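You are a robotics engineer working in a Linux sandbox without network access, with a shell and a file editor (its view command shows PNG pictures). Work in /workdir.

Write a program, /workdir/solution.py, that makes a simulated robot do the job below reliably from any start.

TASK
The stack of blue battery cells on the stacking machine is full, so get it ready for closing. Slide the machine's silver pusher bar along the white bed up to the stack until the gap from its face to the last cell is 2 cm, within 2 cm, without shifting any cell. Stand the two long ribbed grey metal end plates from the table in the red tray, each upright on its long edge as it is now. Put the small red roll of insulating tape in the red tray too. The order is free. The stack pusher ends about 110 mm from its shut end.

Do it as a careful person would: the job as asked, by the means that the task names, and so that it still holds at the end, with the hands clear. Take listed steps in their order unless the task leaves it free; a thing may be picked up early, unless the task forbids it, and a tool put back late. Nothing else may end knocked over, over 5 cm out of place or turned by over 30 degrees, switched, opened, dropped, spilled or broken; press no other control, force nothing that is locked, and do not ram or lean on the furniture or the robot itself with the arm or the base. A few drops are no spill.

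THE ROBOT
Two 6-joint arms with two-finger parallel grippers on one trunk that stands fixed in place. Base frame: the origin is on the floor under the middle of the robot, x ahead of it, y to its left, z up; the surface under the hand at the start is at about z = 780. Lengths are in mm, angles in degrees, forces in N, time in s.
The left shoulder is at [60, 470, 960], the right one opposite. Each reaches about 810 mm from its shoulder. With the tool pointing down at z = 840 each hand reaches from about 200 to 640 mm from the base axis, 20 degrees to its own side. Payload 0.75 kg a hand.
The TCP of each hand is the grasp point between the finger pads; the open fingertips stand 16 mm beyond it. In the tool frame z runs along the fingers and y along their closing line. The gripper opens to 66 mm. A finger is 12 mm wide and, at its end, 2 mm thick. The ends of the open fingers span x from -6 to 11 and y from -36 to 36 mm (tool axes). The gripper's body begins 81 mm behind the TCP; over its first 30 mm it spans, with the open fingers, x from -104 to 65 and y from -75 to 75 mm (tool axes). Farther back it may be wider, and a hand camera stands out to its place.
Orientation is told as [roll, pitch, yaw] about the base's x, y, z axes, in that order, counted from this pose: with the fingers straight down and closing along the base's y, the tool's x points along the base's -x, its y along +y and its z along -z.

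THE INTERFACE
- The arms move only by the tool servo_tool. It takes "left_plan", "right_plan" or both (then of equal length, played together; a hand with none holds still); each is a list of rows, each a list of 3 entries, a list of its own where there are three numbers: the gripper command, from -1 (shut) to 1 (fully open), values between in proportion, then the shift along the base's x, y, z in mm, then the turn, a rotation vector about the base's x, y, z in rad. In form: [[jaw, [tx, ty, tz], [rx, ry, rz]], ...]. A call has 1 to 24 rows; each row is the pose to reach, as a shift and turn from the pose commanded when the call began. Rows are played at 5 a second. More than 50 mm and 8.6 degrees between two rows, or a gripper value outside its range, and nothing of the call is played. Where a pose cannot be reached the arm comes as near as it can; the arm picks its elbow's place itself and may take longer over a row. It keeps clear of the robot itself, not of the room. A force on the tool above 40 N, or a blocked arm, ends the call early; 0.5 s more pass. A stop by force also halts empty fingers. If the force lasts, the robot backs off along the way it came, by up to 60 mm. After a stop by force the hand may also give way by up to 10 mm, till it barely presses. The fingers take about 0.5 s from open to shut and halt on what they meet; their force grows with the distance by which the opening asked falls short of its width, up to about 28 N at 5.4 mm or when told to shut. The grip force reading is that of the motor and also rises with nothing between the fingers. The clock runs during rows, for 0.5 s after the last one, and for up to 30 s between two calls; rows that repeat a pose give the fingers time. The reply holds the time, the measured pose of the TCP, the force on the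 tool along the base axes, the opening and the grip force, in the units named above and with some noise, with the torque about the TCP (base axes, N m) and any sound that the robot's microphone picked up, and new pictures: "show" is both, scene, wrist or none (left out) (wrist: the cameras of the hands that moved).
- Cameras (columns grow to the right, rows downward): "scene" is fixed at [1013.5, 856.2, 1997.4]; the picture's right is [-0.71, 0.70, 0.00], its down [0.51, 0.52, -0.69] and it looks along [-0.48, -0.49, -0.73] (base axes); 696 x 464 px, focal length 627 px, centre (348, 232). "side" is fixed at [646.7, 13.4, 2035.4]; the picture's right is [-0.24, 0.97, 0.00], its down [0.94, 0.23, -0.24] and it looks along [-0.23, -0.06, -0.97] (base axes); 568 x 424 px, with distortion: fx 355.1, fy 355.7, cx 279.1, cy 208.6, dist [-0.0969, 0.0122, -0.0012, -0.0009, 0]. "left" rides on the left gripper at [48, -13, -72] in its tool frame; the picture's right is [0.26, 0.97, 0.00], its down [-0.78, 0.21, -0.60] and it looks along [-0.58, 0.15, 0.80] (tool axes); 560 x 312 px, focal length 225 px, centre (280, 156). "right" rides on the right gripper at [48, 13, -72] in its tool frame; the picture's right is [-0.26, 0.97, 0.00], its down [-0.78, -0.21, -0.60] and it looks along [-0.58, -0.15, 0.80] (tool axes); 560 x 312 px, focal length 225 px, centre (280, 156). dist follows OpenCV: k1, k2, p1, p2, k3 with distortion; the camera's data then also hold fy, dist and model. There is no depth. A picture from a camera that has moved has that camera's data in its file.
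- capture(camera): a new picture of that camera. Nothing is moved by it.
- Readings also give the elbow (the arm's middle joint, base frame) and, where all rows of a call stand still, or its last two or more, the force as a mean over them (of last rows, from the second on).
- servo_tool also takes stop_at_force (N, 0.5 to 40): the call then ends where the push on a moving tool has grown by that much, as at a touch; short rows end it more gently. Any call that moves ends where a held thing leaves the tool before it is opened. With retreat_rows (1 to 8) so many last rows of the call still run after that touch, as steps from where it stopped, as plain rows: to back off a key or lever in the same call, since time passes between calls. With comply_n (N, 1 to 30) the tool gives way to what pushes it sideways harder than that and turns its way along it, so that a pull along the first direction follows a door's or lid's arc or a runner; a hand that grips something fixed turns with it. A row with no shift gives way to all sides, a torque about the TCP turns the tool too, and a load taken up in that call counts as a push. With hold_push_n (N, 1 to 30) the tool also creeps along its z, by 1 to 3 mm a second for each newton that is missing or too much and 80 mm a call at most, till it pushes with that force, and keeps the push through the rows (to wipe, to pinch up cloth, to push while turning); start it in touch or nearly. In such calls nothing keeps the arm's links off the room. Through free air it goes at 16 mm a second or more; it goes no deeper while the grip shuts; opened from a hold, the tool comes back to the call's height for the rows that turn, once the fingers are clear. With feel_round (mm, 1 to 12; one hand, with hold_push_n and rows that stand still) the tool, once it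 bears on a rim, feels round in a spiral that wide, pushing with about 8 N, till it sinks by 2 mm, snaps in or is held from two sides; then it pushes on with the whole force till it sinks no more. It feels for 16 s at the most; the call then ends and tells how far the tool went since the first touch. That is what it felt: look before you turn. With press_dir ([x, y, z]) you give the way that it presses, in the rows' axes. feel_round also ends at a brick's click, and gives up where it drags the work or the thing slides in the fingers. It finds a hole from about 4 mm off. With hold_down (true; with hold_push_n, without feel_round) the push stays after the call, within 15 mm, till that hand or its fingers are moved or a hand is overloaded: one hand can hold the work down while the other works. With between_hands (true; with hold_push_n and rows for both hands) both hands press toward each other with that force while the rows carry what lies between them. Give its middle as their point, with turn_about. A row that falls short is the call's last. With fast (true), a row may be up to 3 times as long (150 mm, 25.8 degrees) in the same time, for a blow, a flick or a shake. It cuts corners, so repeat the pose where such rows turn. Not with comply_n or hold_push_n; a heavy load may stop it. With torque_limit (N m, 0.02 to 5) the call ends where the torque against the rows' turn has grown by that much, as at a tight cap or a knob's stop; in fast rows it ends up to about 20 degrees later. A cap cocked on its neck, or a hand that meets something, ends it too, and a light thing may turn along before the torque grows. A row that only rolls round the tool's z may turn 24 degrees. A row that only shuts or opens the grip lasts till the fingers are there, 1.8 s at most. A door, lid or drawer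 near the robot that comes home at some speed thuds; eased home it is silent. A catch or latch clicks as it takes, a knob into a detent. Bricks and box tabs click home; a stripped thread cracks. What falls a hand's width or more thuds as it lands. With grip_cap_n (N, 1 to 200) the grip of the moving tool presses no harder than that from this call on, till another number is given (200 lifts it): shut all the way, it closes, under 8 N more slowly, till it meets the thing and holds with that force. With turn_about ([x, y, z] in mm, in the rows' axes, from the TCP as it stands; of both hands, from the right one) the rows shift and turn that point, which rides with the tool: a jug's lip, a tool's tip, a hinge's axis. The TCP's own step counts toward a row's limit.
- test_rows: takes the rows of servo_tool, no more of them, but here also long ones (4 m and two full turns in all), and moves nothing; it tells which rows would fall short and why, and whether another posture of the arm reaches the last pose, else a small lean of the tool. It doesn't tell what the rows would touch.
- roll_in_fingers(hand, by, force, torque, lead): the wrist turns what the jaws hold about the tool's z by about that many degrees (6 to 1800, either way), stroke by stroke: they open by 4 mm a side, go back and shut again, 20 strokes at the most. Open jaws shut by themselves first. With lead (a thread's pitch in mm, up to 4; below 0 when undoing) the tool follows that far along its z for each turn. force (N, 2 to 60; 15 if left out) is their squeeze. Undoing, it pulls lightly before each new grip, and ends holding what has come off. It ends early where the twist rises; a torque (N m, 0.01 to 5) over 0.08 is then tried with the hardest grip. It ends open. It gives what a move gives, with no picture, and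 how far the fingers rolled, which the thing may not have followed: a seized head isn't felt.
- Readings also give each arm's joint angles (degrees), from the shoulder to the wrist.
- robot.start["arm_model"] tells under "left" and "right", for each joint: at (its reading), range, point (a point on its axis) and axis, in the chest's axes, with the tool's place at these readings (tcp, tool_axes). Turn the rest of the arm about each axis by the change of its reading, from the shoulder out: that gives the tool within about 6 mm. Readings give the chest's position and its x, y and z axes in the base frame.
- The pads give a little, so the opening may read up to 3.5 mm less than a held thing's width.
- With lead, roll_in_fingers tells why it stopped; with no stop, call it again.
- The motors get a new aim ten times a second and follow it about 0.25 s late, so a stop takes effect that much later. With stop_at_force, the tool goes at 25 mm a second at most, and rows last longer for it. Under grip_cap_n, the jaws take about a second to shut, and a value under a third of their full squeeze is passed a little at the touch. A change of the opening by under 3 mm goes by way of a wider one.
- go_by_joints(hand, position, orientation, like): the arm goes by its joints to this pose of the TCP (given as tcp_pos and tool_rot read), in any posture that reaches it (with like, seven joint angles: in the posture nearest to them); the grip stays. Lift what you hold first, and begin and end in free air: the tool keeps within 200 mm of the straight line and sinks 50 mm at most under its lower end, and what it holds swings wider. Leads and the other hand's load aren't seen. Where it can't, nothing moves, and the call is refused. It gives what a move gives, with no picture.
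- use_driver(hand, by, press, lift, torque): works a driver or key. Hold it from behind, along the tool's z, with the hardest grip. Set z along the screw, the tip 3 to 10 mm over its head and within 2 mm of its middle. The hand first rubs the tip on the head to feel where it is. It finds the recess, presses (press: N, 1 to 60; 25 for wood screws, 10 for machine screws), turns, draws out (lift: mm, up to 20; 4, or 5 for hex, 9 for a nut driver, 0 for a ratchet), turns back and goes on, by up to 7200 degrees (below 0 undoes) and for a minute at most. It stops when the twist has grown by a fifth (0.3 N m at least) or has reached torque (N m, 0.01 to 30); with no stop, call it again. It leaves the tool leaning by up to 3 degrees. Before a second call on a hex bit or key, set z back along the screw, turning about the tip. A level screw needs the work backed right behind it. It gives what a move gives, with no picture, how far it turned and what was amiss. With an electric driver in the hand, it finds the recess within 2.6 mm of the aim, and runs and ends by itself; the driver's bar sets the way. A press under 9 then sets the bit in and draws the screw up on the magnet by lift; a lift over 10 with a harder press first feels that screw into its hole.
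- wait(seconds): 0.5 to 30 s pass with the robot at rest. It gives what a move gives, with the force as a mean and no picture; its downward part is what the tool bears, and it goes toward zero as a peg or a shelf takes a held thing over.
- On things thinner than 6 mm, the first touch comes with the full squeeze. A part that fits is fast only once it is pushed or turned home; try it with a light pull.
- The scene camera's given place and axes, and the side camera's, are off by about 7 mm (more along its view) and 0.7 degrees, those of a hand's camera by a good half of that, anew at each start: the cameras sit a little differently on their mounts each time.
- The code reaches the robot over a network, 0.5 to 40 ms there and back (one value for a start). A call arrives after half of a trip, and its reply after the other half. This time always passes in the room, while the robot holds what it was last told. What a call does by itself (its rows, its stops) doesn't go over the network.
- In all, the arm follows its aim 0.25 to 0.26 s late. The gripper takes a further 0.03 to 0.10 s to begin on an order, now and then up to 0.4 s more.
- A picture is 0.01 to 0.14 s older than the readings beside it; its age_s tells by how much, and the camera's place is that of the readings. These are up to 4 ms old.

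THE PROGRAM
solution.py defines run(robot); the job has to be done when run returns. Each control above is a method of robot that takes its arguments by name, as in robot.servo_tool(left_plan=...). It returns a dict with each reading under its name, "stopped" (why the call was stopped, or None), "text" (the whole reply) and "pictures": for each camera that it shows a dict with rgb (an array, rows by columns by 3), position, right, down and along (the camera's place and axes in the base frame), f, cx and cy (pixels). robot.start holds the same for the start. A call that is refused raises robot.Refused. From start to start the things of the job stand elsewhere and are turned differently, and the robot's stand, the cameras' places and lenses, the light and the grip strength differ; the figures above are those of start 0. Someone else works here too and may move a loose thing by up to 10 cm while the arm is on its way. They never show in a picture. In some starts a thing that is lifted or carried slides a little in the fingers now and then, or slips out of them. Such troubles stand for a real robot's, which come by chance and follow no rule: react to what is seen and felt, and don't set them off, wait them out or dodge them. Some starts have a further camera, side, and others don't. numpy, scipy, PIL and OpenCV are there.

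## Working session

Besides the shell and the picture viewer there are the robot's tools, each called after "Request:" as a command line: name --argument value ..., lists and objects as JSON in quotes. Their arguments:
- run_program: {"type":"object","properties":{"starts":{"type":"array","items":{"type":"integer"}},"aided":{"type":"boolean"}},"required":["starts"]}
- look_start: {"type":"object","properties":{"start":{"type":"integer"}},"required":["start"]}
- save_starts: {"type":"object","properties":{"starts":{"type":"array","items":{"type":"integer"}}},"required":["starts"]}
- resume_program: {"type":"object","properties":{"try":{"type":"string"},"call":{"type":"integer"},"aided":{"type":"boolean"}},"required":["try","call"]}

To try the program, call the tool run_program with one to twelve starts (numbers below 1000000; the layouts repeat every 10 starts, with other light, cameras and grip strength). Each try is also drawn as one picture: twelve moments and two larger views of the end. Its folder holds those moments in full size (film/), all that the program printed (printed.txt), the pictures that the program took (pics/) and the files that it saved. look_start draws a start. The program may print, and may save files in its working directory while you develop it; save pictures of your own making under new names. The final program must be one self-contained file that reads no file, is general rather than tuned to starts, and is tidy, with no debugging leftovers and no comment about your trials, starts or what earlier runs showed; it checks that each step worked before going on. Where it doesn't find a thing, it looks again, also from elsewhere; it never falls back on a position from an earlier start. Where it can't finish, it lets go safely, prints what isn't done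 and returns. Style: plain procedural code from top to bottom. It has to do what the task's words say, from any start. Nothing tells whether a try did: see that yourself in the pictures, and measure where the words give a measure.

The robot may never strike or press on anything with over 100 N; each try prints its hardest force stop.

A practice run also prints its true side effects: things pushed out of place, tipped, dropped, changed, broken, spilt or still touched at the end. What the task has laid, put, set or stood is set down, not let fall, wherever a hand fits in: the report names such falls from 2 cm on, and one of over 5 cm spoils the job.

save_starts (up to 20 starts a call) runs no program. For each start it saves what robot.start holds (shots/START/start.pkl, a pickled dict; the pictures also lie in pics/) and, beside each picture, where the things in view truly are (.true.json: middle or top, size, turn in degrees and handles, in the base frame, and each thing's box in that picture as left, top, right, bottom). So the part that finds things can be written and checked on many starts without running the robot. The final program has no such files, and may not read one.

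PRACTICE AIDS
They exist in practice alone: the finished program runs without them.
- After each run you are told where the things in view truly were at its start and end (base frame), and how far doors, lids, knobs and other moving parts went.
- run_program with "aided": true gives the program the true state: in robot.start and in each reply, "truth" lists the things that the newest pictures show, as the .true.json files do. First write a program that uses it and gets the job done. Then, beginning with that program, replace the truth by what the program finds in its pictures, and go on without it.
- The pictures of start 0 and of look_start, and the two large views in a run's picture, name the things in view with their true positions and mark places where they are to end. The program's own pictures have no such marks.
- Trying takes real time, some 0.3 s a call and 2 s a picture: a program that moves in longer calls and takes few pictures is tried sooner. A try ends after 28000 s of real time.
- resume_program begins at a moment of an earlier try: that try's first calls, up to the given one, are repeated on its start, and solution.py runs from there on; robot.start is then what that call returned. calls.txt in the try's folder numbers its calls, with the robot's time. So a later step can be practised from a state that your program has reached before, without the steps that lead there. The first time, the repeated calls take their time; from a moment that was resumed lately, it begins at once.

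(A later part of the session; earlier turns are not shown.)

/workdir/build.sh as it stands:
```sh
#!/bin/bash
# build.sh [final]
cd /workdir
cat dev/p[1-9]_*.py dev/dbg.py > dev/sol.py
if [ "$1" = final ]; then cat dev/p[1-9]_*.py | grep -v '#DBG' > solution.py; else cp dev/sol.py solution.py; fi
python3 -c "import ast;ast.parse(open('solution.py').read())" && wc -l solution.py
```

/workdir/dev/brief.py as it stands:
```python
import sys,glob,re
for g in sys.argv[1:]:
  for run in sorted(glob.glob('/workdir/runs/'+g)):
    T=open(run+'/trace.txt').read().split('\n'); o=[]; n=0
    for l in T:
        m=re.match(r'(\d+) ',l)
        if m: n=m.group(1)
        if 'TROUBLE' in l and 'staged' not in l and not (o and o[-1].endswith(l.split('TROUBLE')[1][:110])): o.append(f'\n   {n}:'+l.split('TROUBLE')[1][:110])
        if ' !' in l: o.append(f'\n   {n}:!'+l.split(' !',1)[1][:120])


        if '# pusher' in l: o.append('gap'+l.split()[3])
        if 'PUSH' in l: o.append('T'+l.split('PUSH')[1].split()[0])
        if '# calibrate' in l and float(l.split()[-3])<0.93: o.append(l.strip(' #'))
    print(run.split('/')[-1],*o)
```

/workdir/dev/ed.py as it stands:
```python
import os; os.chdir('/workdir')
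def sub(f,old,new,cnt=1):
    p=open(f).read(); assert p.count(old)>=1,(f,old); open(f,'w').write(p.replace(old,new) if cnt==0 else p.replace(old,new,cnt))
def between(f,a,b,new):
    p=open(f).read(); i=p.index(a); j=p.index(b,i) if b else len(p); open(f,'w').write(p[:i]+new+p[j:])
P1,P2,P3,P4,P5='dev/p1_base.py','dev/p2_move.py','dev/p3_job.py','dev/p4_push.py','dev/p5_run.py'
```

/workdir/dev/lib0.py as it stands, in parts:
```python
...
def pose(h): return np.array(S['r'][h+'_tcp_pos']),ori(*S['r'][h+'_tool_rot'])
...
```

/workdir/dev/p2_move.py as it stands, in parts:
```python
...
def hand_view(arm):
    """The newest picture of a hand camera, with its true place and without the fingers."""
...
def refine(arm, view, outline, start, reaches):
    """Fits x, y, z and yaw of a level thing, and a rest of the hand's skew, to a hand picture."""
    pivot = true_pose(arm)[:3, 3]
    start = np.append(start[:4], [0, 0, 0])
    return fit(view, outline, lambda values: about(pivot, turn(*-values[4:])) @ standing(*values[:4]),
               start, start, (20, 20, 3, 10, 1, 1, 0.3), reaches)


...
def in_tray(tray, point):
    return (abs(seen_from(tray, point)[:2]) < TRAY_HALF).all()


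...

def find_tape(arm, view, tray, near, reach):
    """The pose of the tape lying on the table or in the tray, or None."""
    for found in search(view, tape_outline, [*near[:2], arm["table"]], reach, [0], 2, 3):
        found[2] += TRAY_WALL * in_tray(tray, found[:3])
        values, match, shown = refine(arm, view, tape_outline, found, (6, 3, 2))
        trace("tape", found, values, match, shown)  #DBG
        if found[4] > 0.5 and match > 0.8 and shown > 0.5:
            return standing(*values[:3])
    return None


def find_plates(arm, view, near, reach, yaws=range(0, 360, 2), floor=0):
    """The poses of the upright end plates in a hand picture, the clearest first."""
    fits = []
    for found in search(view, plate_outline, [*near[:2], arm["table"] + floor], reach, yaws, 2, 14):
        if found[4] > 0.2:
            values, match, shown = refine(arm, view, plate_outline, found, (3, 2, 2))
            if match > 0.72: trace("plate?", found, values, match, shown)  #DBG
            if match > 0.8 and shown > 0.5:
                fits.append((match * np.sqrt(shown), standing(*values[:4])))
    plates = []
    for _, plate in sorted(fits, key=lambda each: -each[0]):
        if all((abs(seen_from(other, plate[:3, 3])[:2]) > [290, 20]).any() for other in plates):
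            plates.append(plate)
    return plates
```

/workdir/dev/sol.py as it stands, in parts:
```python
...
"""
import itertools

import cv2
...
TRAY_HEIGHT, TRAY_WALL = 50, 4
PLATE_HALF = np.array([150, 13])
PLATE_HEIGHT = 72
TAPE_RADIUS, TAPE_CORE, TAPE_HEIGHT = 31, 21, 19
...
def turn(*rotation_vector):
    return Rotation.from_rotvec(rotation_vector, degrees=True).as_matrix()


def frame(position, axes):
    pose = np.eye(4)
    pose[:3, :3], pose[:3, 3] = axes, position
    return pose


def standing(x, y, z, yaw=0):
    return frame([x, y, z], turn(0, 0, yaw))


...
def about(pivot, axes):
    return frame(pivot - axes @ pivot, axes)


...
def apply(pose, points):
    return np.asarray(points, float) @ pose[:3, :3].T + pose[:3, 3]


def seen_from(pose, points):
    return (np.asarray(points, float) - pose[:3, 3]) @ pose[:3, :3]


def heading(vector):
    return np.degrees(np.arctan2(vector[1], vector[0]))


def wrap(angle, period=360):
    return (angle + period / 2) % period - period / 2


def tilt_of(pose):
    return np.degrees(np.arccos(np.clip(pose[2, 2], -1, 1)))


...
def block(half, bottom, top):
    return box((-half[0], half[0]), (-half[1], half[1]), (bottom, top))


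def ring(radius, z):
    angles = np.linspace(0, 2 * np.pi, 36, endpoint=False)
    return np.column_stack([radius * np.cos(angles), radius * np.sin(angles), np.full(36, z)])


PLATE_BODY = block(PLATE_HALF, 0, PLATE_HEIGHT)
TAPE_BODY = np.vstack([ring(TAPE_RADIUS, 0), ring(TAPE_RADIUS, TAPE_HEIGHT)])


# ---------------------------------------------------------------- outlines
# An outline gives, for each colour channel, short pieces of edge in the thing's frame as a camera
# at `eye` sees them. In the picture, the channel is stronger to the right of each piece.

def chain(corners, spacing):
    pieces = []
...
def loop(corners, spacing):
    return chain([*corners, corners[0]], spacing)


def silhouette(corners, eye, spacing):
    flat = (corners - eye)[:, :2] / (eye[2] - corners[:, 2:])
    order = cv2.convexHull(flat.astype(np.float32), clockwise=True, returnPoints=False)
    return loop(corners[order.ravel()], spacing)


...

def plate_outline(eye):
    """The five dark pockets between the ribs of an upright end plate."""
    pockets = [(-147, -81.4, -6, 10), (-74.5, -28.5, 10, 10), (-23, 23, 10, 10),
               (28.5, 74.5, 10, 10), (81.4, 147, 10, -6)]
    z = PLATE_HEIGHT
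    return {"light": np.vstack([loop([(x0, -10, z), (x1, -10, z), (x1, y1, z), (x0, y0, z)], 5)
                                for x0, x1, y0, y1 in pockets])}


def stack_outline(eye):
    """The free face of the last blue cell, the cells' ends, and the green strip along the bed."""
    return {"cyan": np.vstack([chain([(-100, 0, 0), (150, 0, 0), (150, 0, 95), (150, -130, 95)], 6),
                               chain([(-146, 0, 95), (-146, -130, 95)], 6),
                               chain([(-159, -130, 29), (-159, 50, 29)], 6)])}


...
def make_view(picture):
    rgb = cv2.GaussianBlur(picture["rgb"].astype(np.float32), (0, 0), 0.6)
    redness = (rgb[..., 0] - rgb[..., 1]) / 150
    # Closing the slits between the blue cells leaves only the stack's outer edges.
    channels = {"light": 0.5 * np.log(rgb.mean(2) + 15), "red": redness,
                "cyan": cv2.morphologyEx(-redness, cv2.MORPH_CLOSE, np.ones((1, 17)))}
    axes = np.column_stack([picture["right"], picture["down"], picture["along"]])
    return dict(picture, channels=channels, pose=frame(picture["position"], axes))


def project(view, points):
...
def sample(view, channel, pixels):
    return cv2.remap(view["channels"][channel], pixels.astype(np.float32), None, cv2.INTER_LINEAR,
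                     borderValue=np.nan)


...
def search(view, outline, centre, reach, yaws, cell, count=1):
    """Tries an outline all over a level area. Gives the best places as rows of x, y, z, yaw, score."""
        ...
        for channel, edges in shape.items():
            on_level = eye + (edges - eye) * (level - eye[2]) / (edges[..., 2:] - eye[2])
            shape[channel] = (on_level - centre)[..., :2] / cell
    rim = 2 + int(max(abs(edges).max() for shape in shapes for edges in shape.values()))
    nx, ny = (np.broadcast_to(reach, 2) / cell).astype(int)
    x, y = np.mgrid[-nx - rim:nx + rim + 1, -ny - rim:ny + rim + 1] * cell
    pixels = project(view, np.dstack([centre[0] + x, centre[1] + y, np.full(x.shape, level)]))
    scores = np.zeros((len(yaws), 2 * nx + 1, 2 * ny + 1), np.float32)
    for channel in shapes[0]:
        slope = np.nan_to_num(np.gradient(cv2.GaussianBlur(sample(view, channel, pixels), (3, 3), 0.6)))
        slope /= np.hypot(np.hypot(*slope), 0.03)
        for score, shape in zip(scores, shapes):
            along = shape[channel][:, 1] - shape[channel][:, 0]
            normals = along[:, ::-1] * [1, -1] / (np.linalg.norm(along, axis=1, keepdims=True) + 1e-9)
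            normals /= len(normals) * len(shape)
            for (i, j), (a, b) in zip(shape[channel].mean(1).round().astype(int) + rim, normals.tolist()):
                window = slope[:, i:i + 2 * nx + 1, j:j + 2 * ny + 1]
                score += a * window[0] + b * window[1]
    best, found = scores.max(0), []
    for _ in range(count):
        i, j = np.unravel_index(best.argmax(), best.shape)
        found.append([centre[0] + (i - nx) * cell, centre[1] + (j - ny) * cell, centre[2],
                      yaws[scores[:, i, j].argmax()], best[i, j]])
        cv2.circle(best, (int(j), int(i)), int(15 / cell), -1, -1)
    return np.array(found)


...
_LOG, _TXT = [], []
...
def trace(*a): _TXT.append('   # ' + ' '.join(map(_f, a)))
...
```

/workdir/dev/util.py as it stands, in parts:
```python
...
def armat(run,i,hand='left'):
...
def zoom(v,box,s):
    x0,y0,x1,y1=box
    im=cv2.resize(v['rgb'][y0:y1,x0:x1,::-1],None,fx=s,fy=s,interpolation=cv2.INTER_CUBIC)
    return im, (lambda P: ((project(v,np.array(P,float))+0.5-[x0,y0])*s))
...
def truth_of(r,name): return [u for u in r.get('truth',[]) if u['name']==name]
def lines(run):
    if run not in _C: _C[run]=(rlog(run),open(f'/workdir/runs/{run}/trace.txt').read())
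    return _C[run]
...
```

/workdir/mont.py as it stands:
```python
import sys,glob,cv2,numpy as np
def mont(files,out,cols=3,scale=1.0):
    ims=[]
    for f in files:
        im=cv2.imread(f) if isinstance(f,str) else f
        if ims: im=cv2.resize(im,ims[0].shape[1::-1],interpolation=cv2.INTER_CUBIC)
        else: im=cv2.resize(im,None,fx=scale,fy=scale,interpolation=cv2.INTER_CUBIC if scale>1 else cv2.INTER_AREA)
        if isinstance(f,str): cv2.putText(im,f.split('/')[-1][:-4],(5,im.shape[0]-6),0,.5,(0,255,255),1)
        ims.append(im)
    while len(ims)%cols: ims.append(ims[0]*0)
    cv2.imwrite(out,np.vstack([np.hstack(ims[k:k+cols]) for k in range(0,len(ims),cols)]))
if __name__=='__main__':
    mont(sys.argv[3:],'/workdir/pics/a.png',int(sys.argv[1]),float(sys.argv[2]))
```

```bash
cd /workdir && python3 dev/brief.py '016_*'
```

```text
016_start500 
   28: DROP right [318.0 44.0 870.0] [327 -17 789] 37 t0 
   115: DROP left [368.0 278.0 934.0] [274 424 816] 6 t0 | [400 356 793] 30 t90 T-150.0 
   153: DROP left [357.0 219.0 934.0] [327 329 809] 30 t78 | [401 357 793] 38 t90 T-150.0 
   169: stow_plate no upright end plate is found on the table T-150.0 
   199: stow_plate no upright end plate is found on the table T-150.0 
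   214: stow_plate no upright end plate is found on the table T-150.0 
   229: stow_plate no upright end plate is found on the table T-150.0 
   244: stow_plate no upright end plate is found on the table T-150.0 
   259: stow_plate no upright end plate is found on the table T-150.0 gap151.3 T-75.8 gap76.1 T-18.5 gap17.0
016_start501 
   25: DROP right [389.0 -63.0 875.0] [376 -94 839] -144 t0 T-150.0 T-150.0 T-150.0 
   49: stow_tape the tape is not found T-150.0 T-150.0 T-150.0 
   71: stow_tape the tape is not found T-150.0 T-150.0 T-150.0 
   93: stow_tape the tape is not found T-150.0 T-150.0 T-150.0 
   115: stow_tape the tape is not found T-150.0 T-150.0 T-150.0 
   137: stow_tape the tape is not found T-150.0 T-150.0 T-150.0 
   159: stow_tape the tape is not found 
   189: DROP left [337.0 79.0 932.0] [283 400 816] 0 t0 | [337 133 848] -1 t11 calibrate left [345.9 76.2 783.1 89.8 -0.18 -3.4 -0.41] 0.92 0.94 25 
   226: DROP left [294.0 301.0 940.0] [-43 275  13] -88 t90 | [337 133 848] -1 t11 T-150.0 
   242: stow_plate no upright end plate is found on the table T-150.0 
   257: stow_plate no upright end plate is found on the table T-150.0 
   272: stow_plate no upright end plate is found on the table T-150.0 
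   287: stow_plate no upright end plate is found on the table T-150.0 
   302: stow_plate no upright end plate is found on the table calibrate left [346.1 75.8 782.9 89.8 -0.26 -3.4 -0.30] 0.92 0.97 25 T-150.0 
   317: stow_plate no upright end plate is found on the table T-150.0 
   332: stow_plate no upright end plate is found on the table T-150.0 gap146.6 T-77.8 gap76.3 T-19.9 gap21.9
016_start502 
   28: DROP right [360.0 -124.0 874.0] [ 369 -214  789] 122 t0 
   115: DROP left [332.0 222.0 933.0] [283 400 816] 0 t0 | [327 319 848] 177 t13 
   154: DROP left [335.0 68.0 932.0] [332  91 843] 1 t10 | [340 319 848] -179 t13 
   173: stow_plate the end plate has moved calibrate left [344.6 70.4 780.1 89.7 -0.14 -2.3 1.7] 0.92 0.95 25 
   182: stow_plate the end plate has moved T-150.0 gap150.9 T-80.9 gap81.0 T-18.6 gap20.0
016_start503 
   28: DROP right [321.0 48.0 874.0] [ 378 -108  789] 135 t180 
   79:!stopped in row 4 (right hand): the force on the tool passed its limit at 40 N (the readings are from after the stop); th 
   79: stow_tape the right arm was stopped: stopped in row 4 (right hand): the force on the tool passed its limit at 
   110:!stopped in row 3 (left hand): the held thing left the tool; the commanded pose is now the measured one 
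   110: stow_plate the left arm was stopped: stopped in row 3 (left hand): the held thing left the tool; the commande 
   136:!stopped in row 2 (left hand): the held thing left the tool; the commanded pose is now the measured one 
   136: stow_plate the left arm was stopped: stopped in row 2 (left hand): the held thing left the tool; the commande 
   165: DROP left [372.0 375.0 930.0] [281 400 816] 1 t0 | [411 352 793] 125 t90 
   203: DROP left [295.0 352.0 941.0] [277 403 816] 0 t0 | [411 352 793] 125 t90 T-150.0 
   244: DROP left [307.0 313.0 931.0] [286 353 816] 19 t0 | [411 352 793] 125 t90 T-150.0 
   277:!stopped in row 2 (left hand): the held thing left the tool; the commanded pose is now the measured one 
   277: stow_plate the left arm was stopped: stopped in row 2 (left hand): the held thing left the tool; the commande 
   293: stow_plate no upright end plate is found on the table T-150.0 gap151.7 T-80.3 gap80.4 T-21.5 gap22.1
016_start504 
   25: DROP right [327.0 -128.0 875.0] [ 342 -209  789] 174 t0 
   93: stow_plate the end plate has moved 
   146: DROP left [389.0 280.0 936.0] [308 430 816] -6 t0 | [425 351 793] -158 t90 T-150.0 
   187: DROP left [344.0 320.0 936.0] [322 375 816] 10 t0 | [425 351 793] -158 t90 
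   225: DROP left [359.0 277.0 935.0] [365 348 811] 26 t67 | [425 351 793] 23 t90 T-150.0 
   241: stow_plate no upright end plate is found on the table T-150.0 
   256: stow_plate no upright end plate is found on the table T-150.0 gap147.6 T-150.0 gap151.4 T-78.6 gap77.9 T-22.1 gap22.9
016_start506 
   25: DROP right [289.0 -3.0 870.0] [274 -15 814] 162 t53 T-150.0 T-150.0 T-150.0 
   50: stow_tape the tape is not found T-150.0 T-150.0 T-150.0 
   73: stow_tape the tape is not found T-150.0 T-150.0 T-150.0 
   96: stow_tape the tape is not found T-150.0 T-150.0 T-150.0 
   119: stow_tape the tape is not found T-150.0 T-150.0 T-150.0 
   142: stow_tape the tape is not found T-150.0 T-150.0 T-150.0 
   165: stow_tape the tape is not found 
   196: DROP left [360.0 242.0 934.0] [274 456 816] -4 t0 | [419 332 793] -2 t90 T-150.0 
   235: DROP left [360.0 126.0 934.0] [340 240 810] 1 t84 | [419 332 793] 36 t90 
   251: stow_plate no upright end plate is found on the table T-150.0 gap149.5 T-75.3 gap73.1 T-19.2 gap19.0
016_start508 
   26: DROP right [300.0 -8.0 870.0] [297 -74 839] -18 t0 T-150.0 T-150.0 T-150.0 
   48: stow_tape the tape is not found T-150.0 T-150.0 T-150.0 
   68: stow_tape the tape is not found T-150.0 T-150.0 T-150.0 
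   90: stow_tape the tape is not found T-150.0 T-150.0 T-150.0 
   110: stow_tape the tape is not found T-150.0 T-150.0 T-150.0 
   130: stow_tape the tape is not found T-150.0 T-150.0 T-150.0 
   152: stow_tape the tape is not found 
   186: DROP left [378.0 139.0 930.0] [274 424 816] 8 t0 | [340 255 793] 118 t90 
   225: DROP left [385.0 67.0 933.0] [368 114 797] 129 t90 | [340 255 793] 118 t90 
   242: stow_plate no upright end plate is found on the table T-150.0 
   274: stow_plate no upright end plate is found on the table T-150.0 
   306: stow_plate no upright end plate is found on the table T-150.0 
   322: stow_plate no upright end plate is found on the table T-150.0 
   338: stow_plate no upright end plate is found on the table T-150.0 gap151.6 T-83.0 gap84.0 
   385:!stopped in row 1 (left hand): the force on the tool passed its limit at 40 N (the readings are from after the stop); the 
   388: close_pusher the left arm was stopped: stopped in row 1 (left hand): the force on the tool passed its limit a T-32.7 gap32.0 T-25.3 gap26.9
016_start509 
   30: DROP right [337.0 -127.0 876.0] [ 369 -212  789] 78 t0 
   118: DROP left [393.0 35.0 930.0] [274 387 816] -177 t0 | [385  88 818] -71 t46 calibrate left [399.8 20.5 781.8 18.2 0.96 -0.82 0.62] 0.90 0.61 18 
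   161: DROP left [316.0 254.0 956.0] [292 331 816] 171 t0 | [385  88 818] -71 t46 calibrate left [400.0 30.8 780.5 18.2 2.9 -1.0 0.93] 0.90 0.65 18 
   204: DROP left [396.0 40.0 932.0] [422 -17 810] 24 t89 | [384  88 818] -71 t46 calibrate left [399.8 20.5 781.7 18.3 1.1 -0.83 0.51] 0.85 0.61 20 
   221: stow_plate no upright end plate is found on the table calibrate left [400.0 30.8 780.8 18.2 2.8 -1.0 1.0] 0.87 0.64 17 
   237: stow_plate no upright end plate is found on the table calibrate left [399.2 31.9 780.4 18.2 3.1 -0.91 0.83] 0.91 0.67 17 
   253: stow_plate no upright end plate is found on the table T-150.0 gap149.8 T-78.0 gap77.7 T-19.5 gap19.8
```

```bash
cd /workdir/dev && cat > t26.py <<'E'
from util import *
ims=[]
for run,i0 in (('016_start500',116),('016_start503',278),('016_start504',147),('016_start506',197),('016_start508',226),('010_start28',158)):
    L,T=lines(run)
    i=[k for k in range(i0,len(L)) if 'scene' in L[k]['pictures']][2]
    v=make_view(L[i]['pictures']['scene']); c=project(v,np.array([400,250,800.])).astype(int)
    im,f=zoom(v,(c[0]-130,c[1]-85,c[0]+130,c[1]+85),2); ims.append(im)
mont(ims,'/workdir/pics/a.png',3,1)
E
python3 t26.py
```

```text
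(no output)
```

View /workdir/pics/a.png

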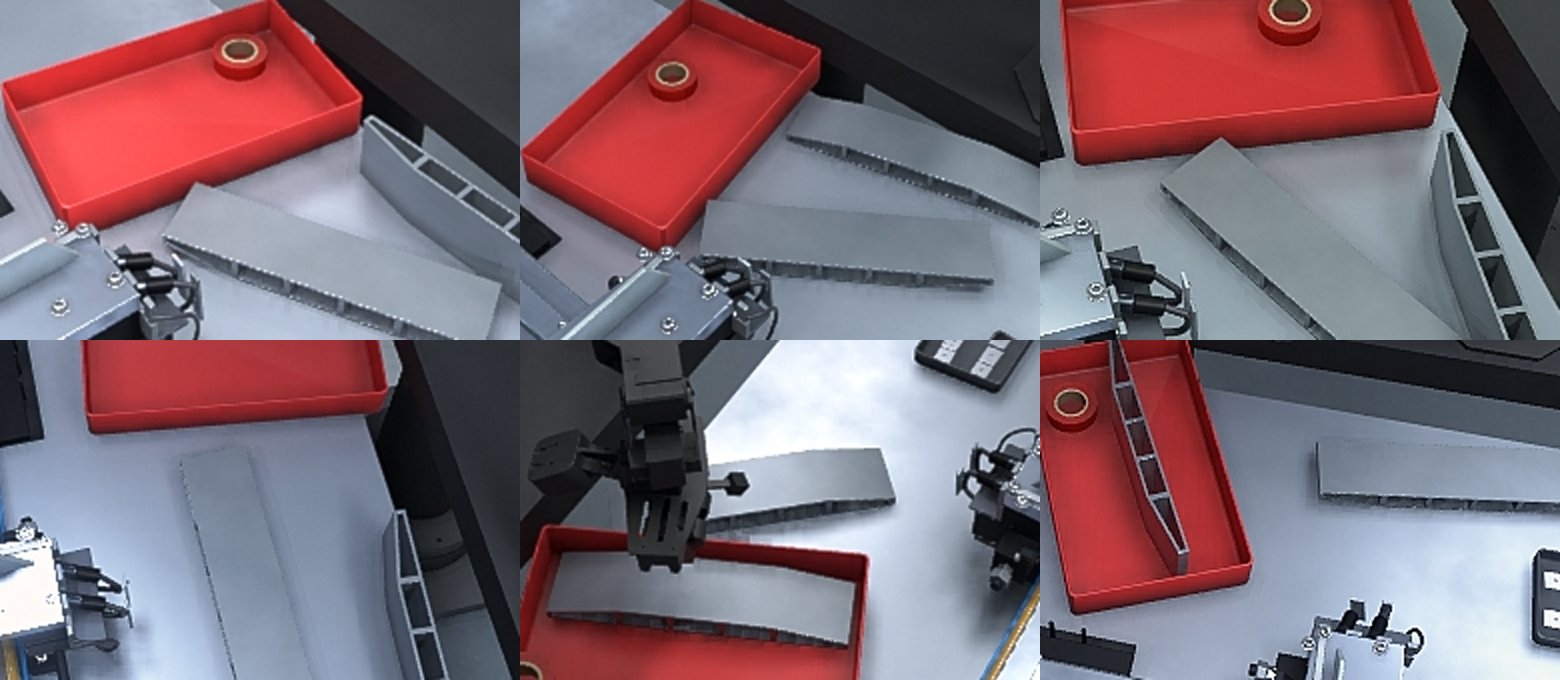

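```bash
cd /workdir/dev && cat > t26.py <<'E'
from util import *
ims=[]
for run,i0 in (('016_start500',160),('016_start503',283),('016_start504',231),('016_start506',241),('016_start508',231),('010_start28',162)):
    L,T=lines(run)
    i=[k for k in range(i0,len(L)) if 'left' in L[k]['pictures'] and L[k]['left_tcp_pos'][1]>300][0]
    rgb=L[i]['pictures']['left']['rgb'][:240,130:450]
    f=cv2.GaussianBlur(rgb.astype(np.float32),(0,0),1.0)+15
    c=np.log(f[...,1]**2/f[...,2]/f[...,0]); d=np.log(f[...,1]/f[...,2])
    ims+=[np.ascontiguousarray(rgb[...,::-1]),np.dstack([np.clip(128+(c-np.median(c[:150,120:220]))*1500,0,255).astype(np.uint8)]*3)]
mont(ims,'/workdir/pics/a.png',4,1)
E
python3 t26.py
```

```text
(no output)
```

View /workdir/pics/a.png

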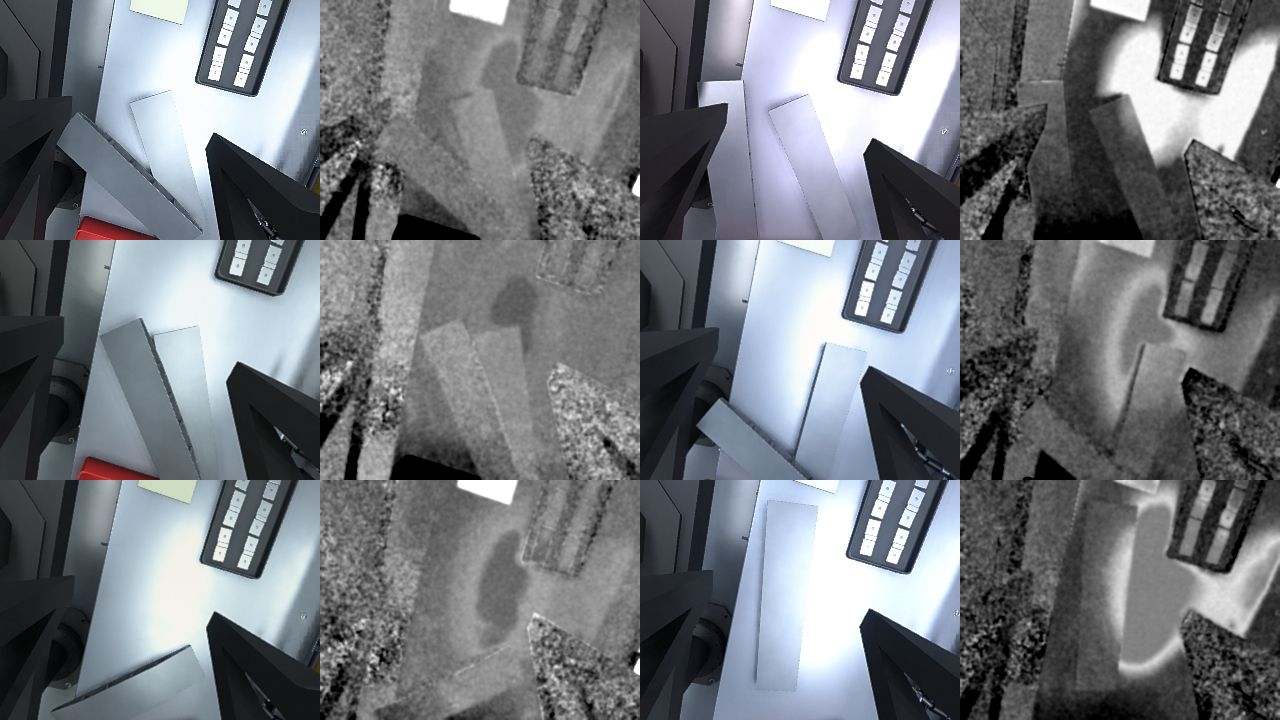

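```bash
cd /workdir/dev && python3 - <<'E'
from ed import *
between(P1,"    for channel in shapes[0]:\n        slope","    best, found = scores.max(0)",'''    for channel in shapes[0]:
        # Directions are complex numbers. Squaring them makes it all one which side is the lighter.
        power = 2 if channel == "faint" else 1
        dx, dy = np.nan_to_num(np.gradient(cv2.GaussianBlur(sample(view, channel, pixels), (3, 3), 0.6)))
        slope = ((dx + 1j * dy) / np.hypot(np.hypot(dx, dy), 0.03)) ** power
        slope = np.array([slope.real, slope.imag], np.float32)
        for score, shape in zip(scores, shapes):
            along = (shape[channel][:, 1] - shape[channel][:, 0]) @ [1, 1j]
            normals = (-1j * along / (abs(along) + 1e-9)) ** power / len(along) / len(shape)
            for (i, j), normal in zip(shape[channel].mean(1).round().astype(int) + rim, normals.tolist()):
                window = slope[:, i:i + 2 * nx + 1, j:j + 2 * ny + 1]
                score += normal.real * window[0] + normal.imag * window[1]
''')
sub(P1,'''    redness = (rgb[..., 0] - rgb[..., 1]) / 150
''','''    light, redness = 0.5 * np.log(rgb.mean(2) + 15), (rgb[..., 0] - rgb[..., 1]) / 150
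''')
sub(P1,'''{"light": 0.5 * np.log(rgb.mean(2) + 15), "red"''','''{"light": light, "faint": 6 * light, "red"''')
sub(P1,'''def stack_outline(eye):''','''def flank_outline(eye):
    """The upper side of an end plate that has toppled."""
    return {"faint": silhouette(block((PLATE_HALF[0], PLATE_HEIGHT / 2), 24, 24), eye, 6)}


def stack_outline(eye):''')
E
cd .. && ./build.sh && cd dev && cat > t27.py <<'E'
from util import *
from multiprocessing import Pool
def one(a):
    run,i0=a; L,T=lines(run); o=[]
    for i in [k for k in range(i0,i0+12) if 'left' in L[k]['pictures'] and L[k]['left_tcp_pos'][1]>220][:5]:
        arm=armat(run,i); v=hand_view(arm)
        F=search(v,flank_outline,[370,380,arm['table']],(150,220),range(0,180,2),2,2)
        P=[u for u in truth_of(L[i],'ribbed end plate') if u['tilt']>45]
        if not P: continue
        u=min(P,key=lambda u:np.linalg.norm(F[0,:2]-u['centre'][:2]))
        e=seen_from(standing(*u['centre'],u['yaw']+90),F[0,:3])
        o.append('%d: %d %d a%d %.2f/%.2f'%(i,e[0],e[1],wrap(F[0,3]-u['yaw']-90,180),F[0,4],F[1,4]))
    return run+' '+' | '.join(o)
if __name__=='__main__':
    for r in Pool(2).map(one,(('016_start500',160),('016_start503',283),('016_start504',231),('016_start506',241),('016_start508',231),('010_start28',162),('016_start500',119),('016_start506',199))): print(r)
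E
time python3 t27.py
```

```text
1051 solution.py
016_start500 161: -31 -3 a26 0.66/0.58 | 163: 18 18 a28 0.56/0.55 | 165: -5 0 a-6 0.58/0.51 | 167: 236 -36 a-38 0.41/0.40 | 169: -10 0 a30 0.54/0.51
016_start503 285: 1 -6 a-89 0.72/0.61 | 287: 6 2 a34 0.77/0.64 | 289: 1 -6 a-89 0.64/0.52 | 291: -2 5 a36 0.52/0.48 | 293: 6 -2 a-89 0.76/0.63
016_start504 233: -1 -2 a10 0.74/0.69 | 235: 8 0 a12 0.65/0.58 | 237: -29 -6 a8 0.62/0.62 | 239: 173 7 a-26 0.46/0.38 | 241: -165 77 a59 0.51/0.49
016_start506 243: -11 8 a55 0.69/0.67 | 245: -2 0 a-36 0.53/0.53 | 247: -3 1 a-34 0.64/0.62 | 249: 166 -124 a-36 0.50/0.48 | 251: -12 -15 a59 0.65/0.59
016_start508 234: -43 -197 a60 0.56/0.52 | 236: -2 4 a14 0.53/0.50 | 238: -1 6 a14 0.40/0.39 | 240: -49 -199 a62 0.57/0.52 | 242: -7 7 a14 0.58/0.54
010_start28 163: -7 6 a-1 0.71/0.59 | 165: -5 1 a1 0.66/0.55 | 167: 256 100 a-73 0.47/0.44 | 169: -5 1 a1 0.59/0.53 | 171: -3 3 a1 0.60/0.52
016_start500 123: -6 1 a2 0.60/0.54 | 125: 90 84 a-30 0.56/0.55 | 127: -6 1 a2 0.62/0.49 | 129: 85 79 a-28 0.47/0.47
016_start506 204: -4 0 a4 0.70/0.65 | 206: 65 139 a0 0.61/0.61 | 208: -4 0 a4 0.77/0.68 | 210: 107 138 a2 0.61/0.58
real	0m15.444s
user	0m28.826s
sys	0m1.302s
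```

```bash
cd /workdir/dev && python3 - <<'E'
from ed import *
between(P2,"def find_tape(arm",None,'''def find_tape(arm, view, tray, near, reach):
    """The pose of the tape lying on the table, in the tray or on its rim, or None."""
    for floor in (0, TRAY_HEIGHT):
        for found in search(view, tape_outline, [*near[:2], arm["table"] + floor], reach, [0], 2, 3):
            found[2] = arm["table"] + max(floor, TRAY_WALL * in_tray(tray, found[:3]))
            values, match, shown = refine(arm, view, tape_outline, found, (6, 3, 2))
            trace("tape", found, values, match, shown)  #DBG
            if found[4] > 0.5 and match > 0.8 and shown > 0.5:
                return standing(*values[:3])
    return None


def find_plates(arm, view, near, reach, yaws, postures, needed=0.8):
    """The poses of the end plates that a hand picture shows in one of the postures, the clearest first."""
    fits = []
    for posture in postures:
        outline = functools.partial(plate_outline, posture=posture)
        for found in search(view, outline, [*near[:2], arm["table"]], reach, yaws, 2, 14):
            if found[4] > 0.2:
                values, match, shown = refine(arm, view, outline, found, (3, 2, 2))
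                if match > needed - 0.08: trace("plate?", found, values, match, shown, tilt_of(posture))  #DBG
                if match > needed and shown > 0.5:
                    fits.append((match * np.sqrt(shown), standing(*values[:4]) @ posture))
    plates = []
    for _, plate in sorted(fits, key=lambda each: -each[0]):
        if not any(same_plate(plate, other) for other in plates):
            plates.append(plate)
    return plates


def same_plate(first, second):
    return (abs(seen_from(first, second[:3, 3])[:2]) < [290, 22]).all()


def either_way(pose, play):
    """The yaws at which a thing lies about along that pose."""
    return heading(pose[:, 0]) + np.add.outer((0, 180), range(-play, play + 1, 2)).ravel()


''')
sub(P1,"import itertools\n","import functools\nimport itertools\n")
between(P1,"def plate_outline(eye):","def flank_outline",'''def plate_outline(eye, posture=UPRIGHT):
    """The five dark pockets between the ribs of an end plate."""
    pockets = [(-147, -81.4, -6, 10), (-74.5, -28.5, 10, 10), (-23, 23, 10, 10),
               (28.5, 74.5, 10, 10), (81.4, 147, 10, -6)]
    z = PLATE_HEIGHT
    edges = [loop([(x0, -10, z), (x1, -10, z), (x1, y1, z), (x0, y0, z)], 5) for x0, x1, y0, y1 in pockets]
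    return {"light": apply(posture, np.vstack(edges))}


''')
sub(P1,'''ring(TAPE_RADIUS, TAPE_HEIGHT)])
''','''ring(TAPE_RADIUS, TAPE_HEIGHT)])

# How a plate may rest: upright, with one end up on the tray's rim, or toppled with its top toward y.
UPRIGHT = np.eye(4)
PERCHED = [about(np.array([end * PLATE_HALF[0], 0, 2]), turn(0, end * slope, 0))
           for end in (-1, 1) for slope in (10, 13, 16, 19)]
TOPPLED = [frame([0, -PLATE_HEIGHT / 2, PLATE_HALF[1]], turn(-90, 0, 0) @ turn(0, 0, flip)) for flip in (0, 180)]
''')
E
cd .. && ./build.sh && cd dev && cat > t28.py <<'E'
from util import *
def ray(v,p): 
    d=v['pose'][:3,:3]@[(p[0]-v['cx'])/v['f'],(p[1]-v['cy'])/v['f'],1]; return v['pose'][:3,3],d/np.linalg.norm(d)
A=np.zeros((3,3));b=np.zeros(3)
for i,p in ((165,(217,225)),(167,(330,208))):
    o,d=ray(hand_view(armat('010_start28',i)),p); M=np.eye(3)-np.outer(d,d); A+=M; b+=M@o
print('clamp',np.linalg.solve(A,b))
v=hand_view(armat('010_start28',165))
for p in ((380,272),(400,75)):
    o,d=ray(v,p); print('table',o+d*(780-o[2])/d[2])
for i in (10,12,14,16):
    a=armat('013_start28',i); sol._TXT.clear()
    P=find_plates(a,hand_view(a),[315,420],24,-81+np.arange(-6,7,2),TOPPLED,0.45); print(i,[apply(p,[0,0,36]) for p in P]); print(*[t[-62:] for t in sorted(sol._TXT,key=lambda t:-float(t.split()[-3]))[:3]],sep='\n')
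for run,i in (('016_start502',120),('016_start502',124),('016_start501',194)):
    L,T=lines(run); i=[k for k in range(i-2,i+9) if 'left' in L[k]['pictures']][0]
    a=armat(run,i); sol._TXT.clear(); u=[u for u in truth_of(L[i],'ribbed end plate') if u['tilt']>5]
    if not u: continue
    u=u[0]
    P=find_plates(a,hand_view(a),np.add(u['centre'],[10,-20,0]),110,either_way(standing(0,0,0,90),30),[UPRIGHT]+PERCHED); print(run,i,u['centre'],u['tilt'],[(apply(p,[0,0,36]),round(tilt_of(p))) for p in P]); print(*[' '.join(t.split()[-3:]) for t in sorted(sol._TXT,key=lambda t:-float(t.split()[-3]))[:7]],sep=' | ')
E
python3 t28.py
```

```text
1070 solution.py
clamp [580.4 347.3 792.2]
table [644.3 723.4 780. ]
table [238.8 606.1 780. ]
10 [array([325.3, 409.5, 792.7])]
2] [316.1 424.0 777.2 -78.6 -0.13 -0.14 -0.00] 0.67 0.65 90.00
.40] [325.3 409.5 779.7 -80.4 0.02 0.21 -0.00] 0.64 0.71 90.00
42] [327.9 394.4 779.9 -80.6 -0.01 0.21 -0.00] 0.62 0.75 90.00
12 [array([324.4, 401. , 792.1])]
42] [324.4 401.0 779.1 -81.4 -0.30 0.46 -0.00] 0.64 0.74 90.00
.37] [316.8 442.2 778.4 -80.3 0.34 -0.25 0.00] 0.55 0.61 90.00
48] [316.9 426.7 776.6 -80.9 -0.45 -0.23 0.00] 0.52 0.66 90.00
14 [array([322.2, 408.8, 791.8])]
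39] [322.2 408.8 778.8 -82.2 -0.54 0.58 -0.00] 0.66 0.73 90.00
45] [316.4 426.7 776.6 -81.1 -0.18 -0.38 0.00] 0.47 0.67 90.00
.36] [315.8 441.6 778.4 -81.4 -0.29 0.01 0.00] 0.46 0.63 90.00
16 [array([320.5, 402.8, 789.1])]
1] [320.5 402.8 776.1 -82.2 -0.22 -0.37 -0.00] 0.51 0.71 90.00
37] [316.9 431.1 777.8 -85.0 0.05 -0.09 -0.00] 0.44 0.64 90.00
33] [312.5 441.9 777.7 -80.6 0.04 -0.62 -0.00] 0.42 0.60 90.00
016_start502 119 [327.0, 319.0, 848.0] 13 []

016_start502 123 [327.0, 319.0, 848.0] 13 [(array([324.6, 321.6, 842.3]), 10), (array([280.2, 396.6, 813.3]), 0)]
1.00 1.00 10.00 | 0.99 1.00 0.00 | 0.99 1.00 13.00 | 0.91 1.00 16.00 | 0.74 1.00 10.00 | 0.73 1.00 0.00 | 0.72 0.99 19.00
016_start501 193 [337.0, 133.0, 848.0] 11 [(array([339.3, 138.9, 847.4]), 10)]
0.97 0.91 10.00 | 0.96 0.91 13.00
```

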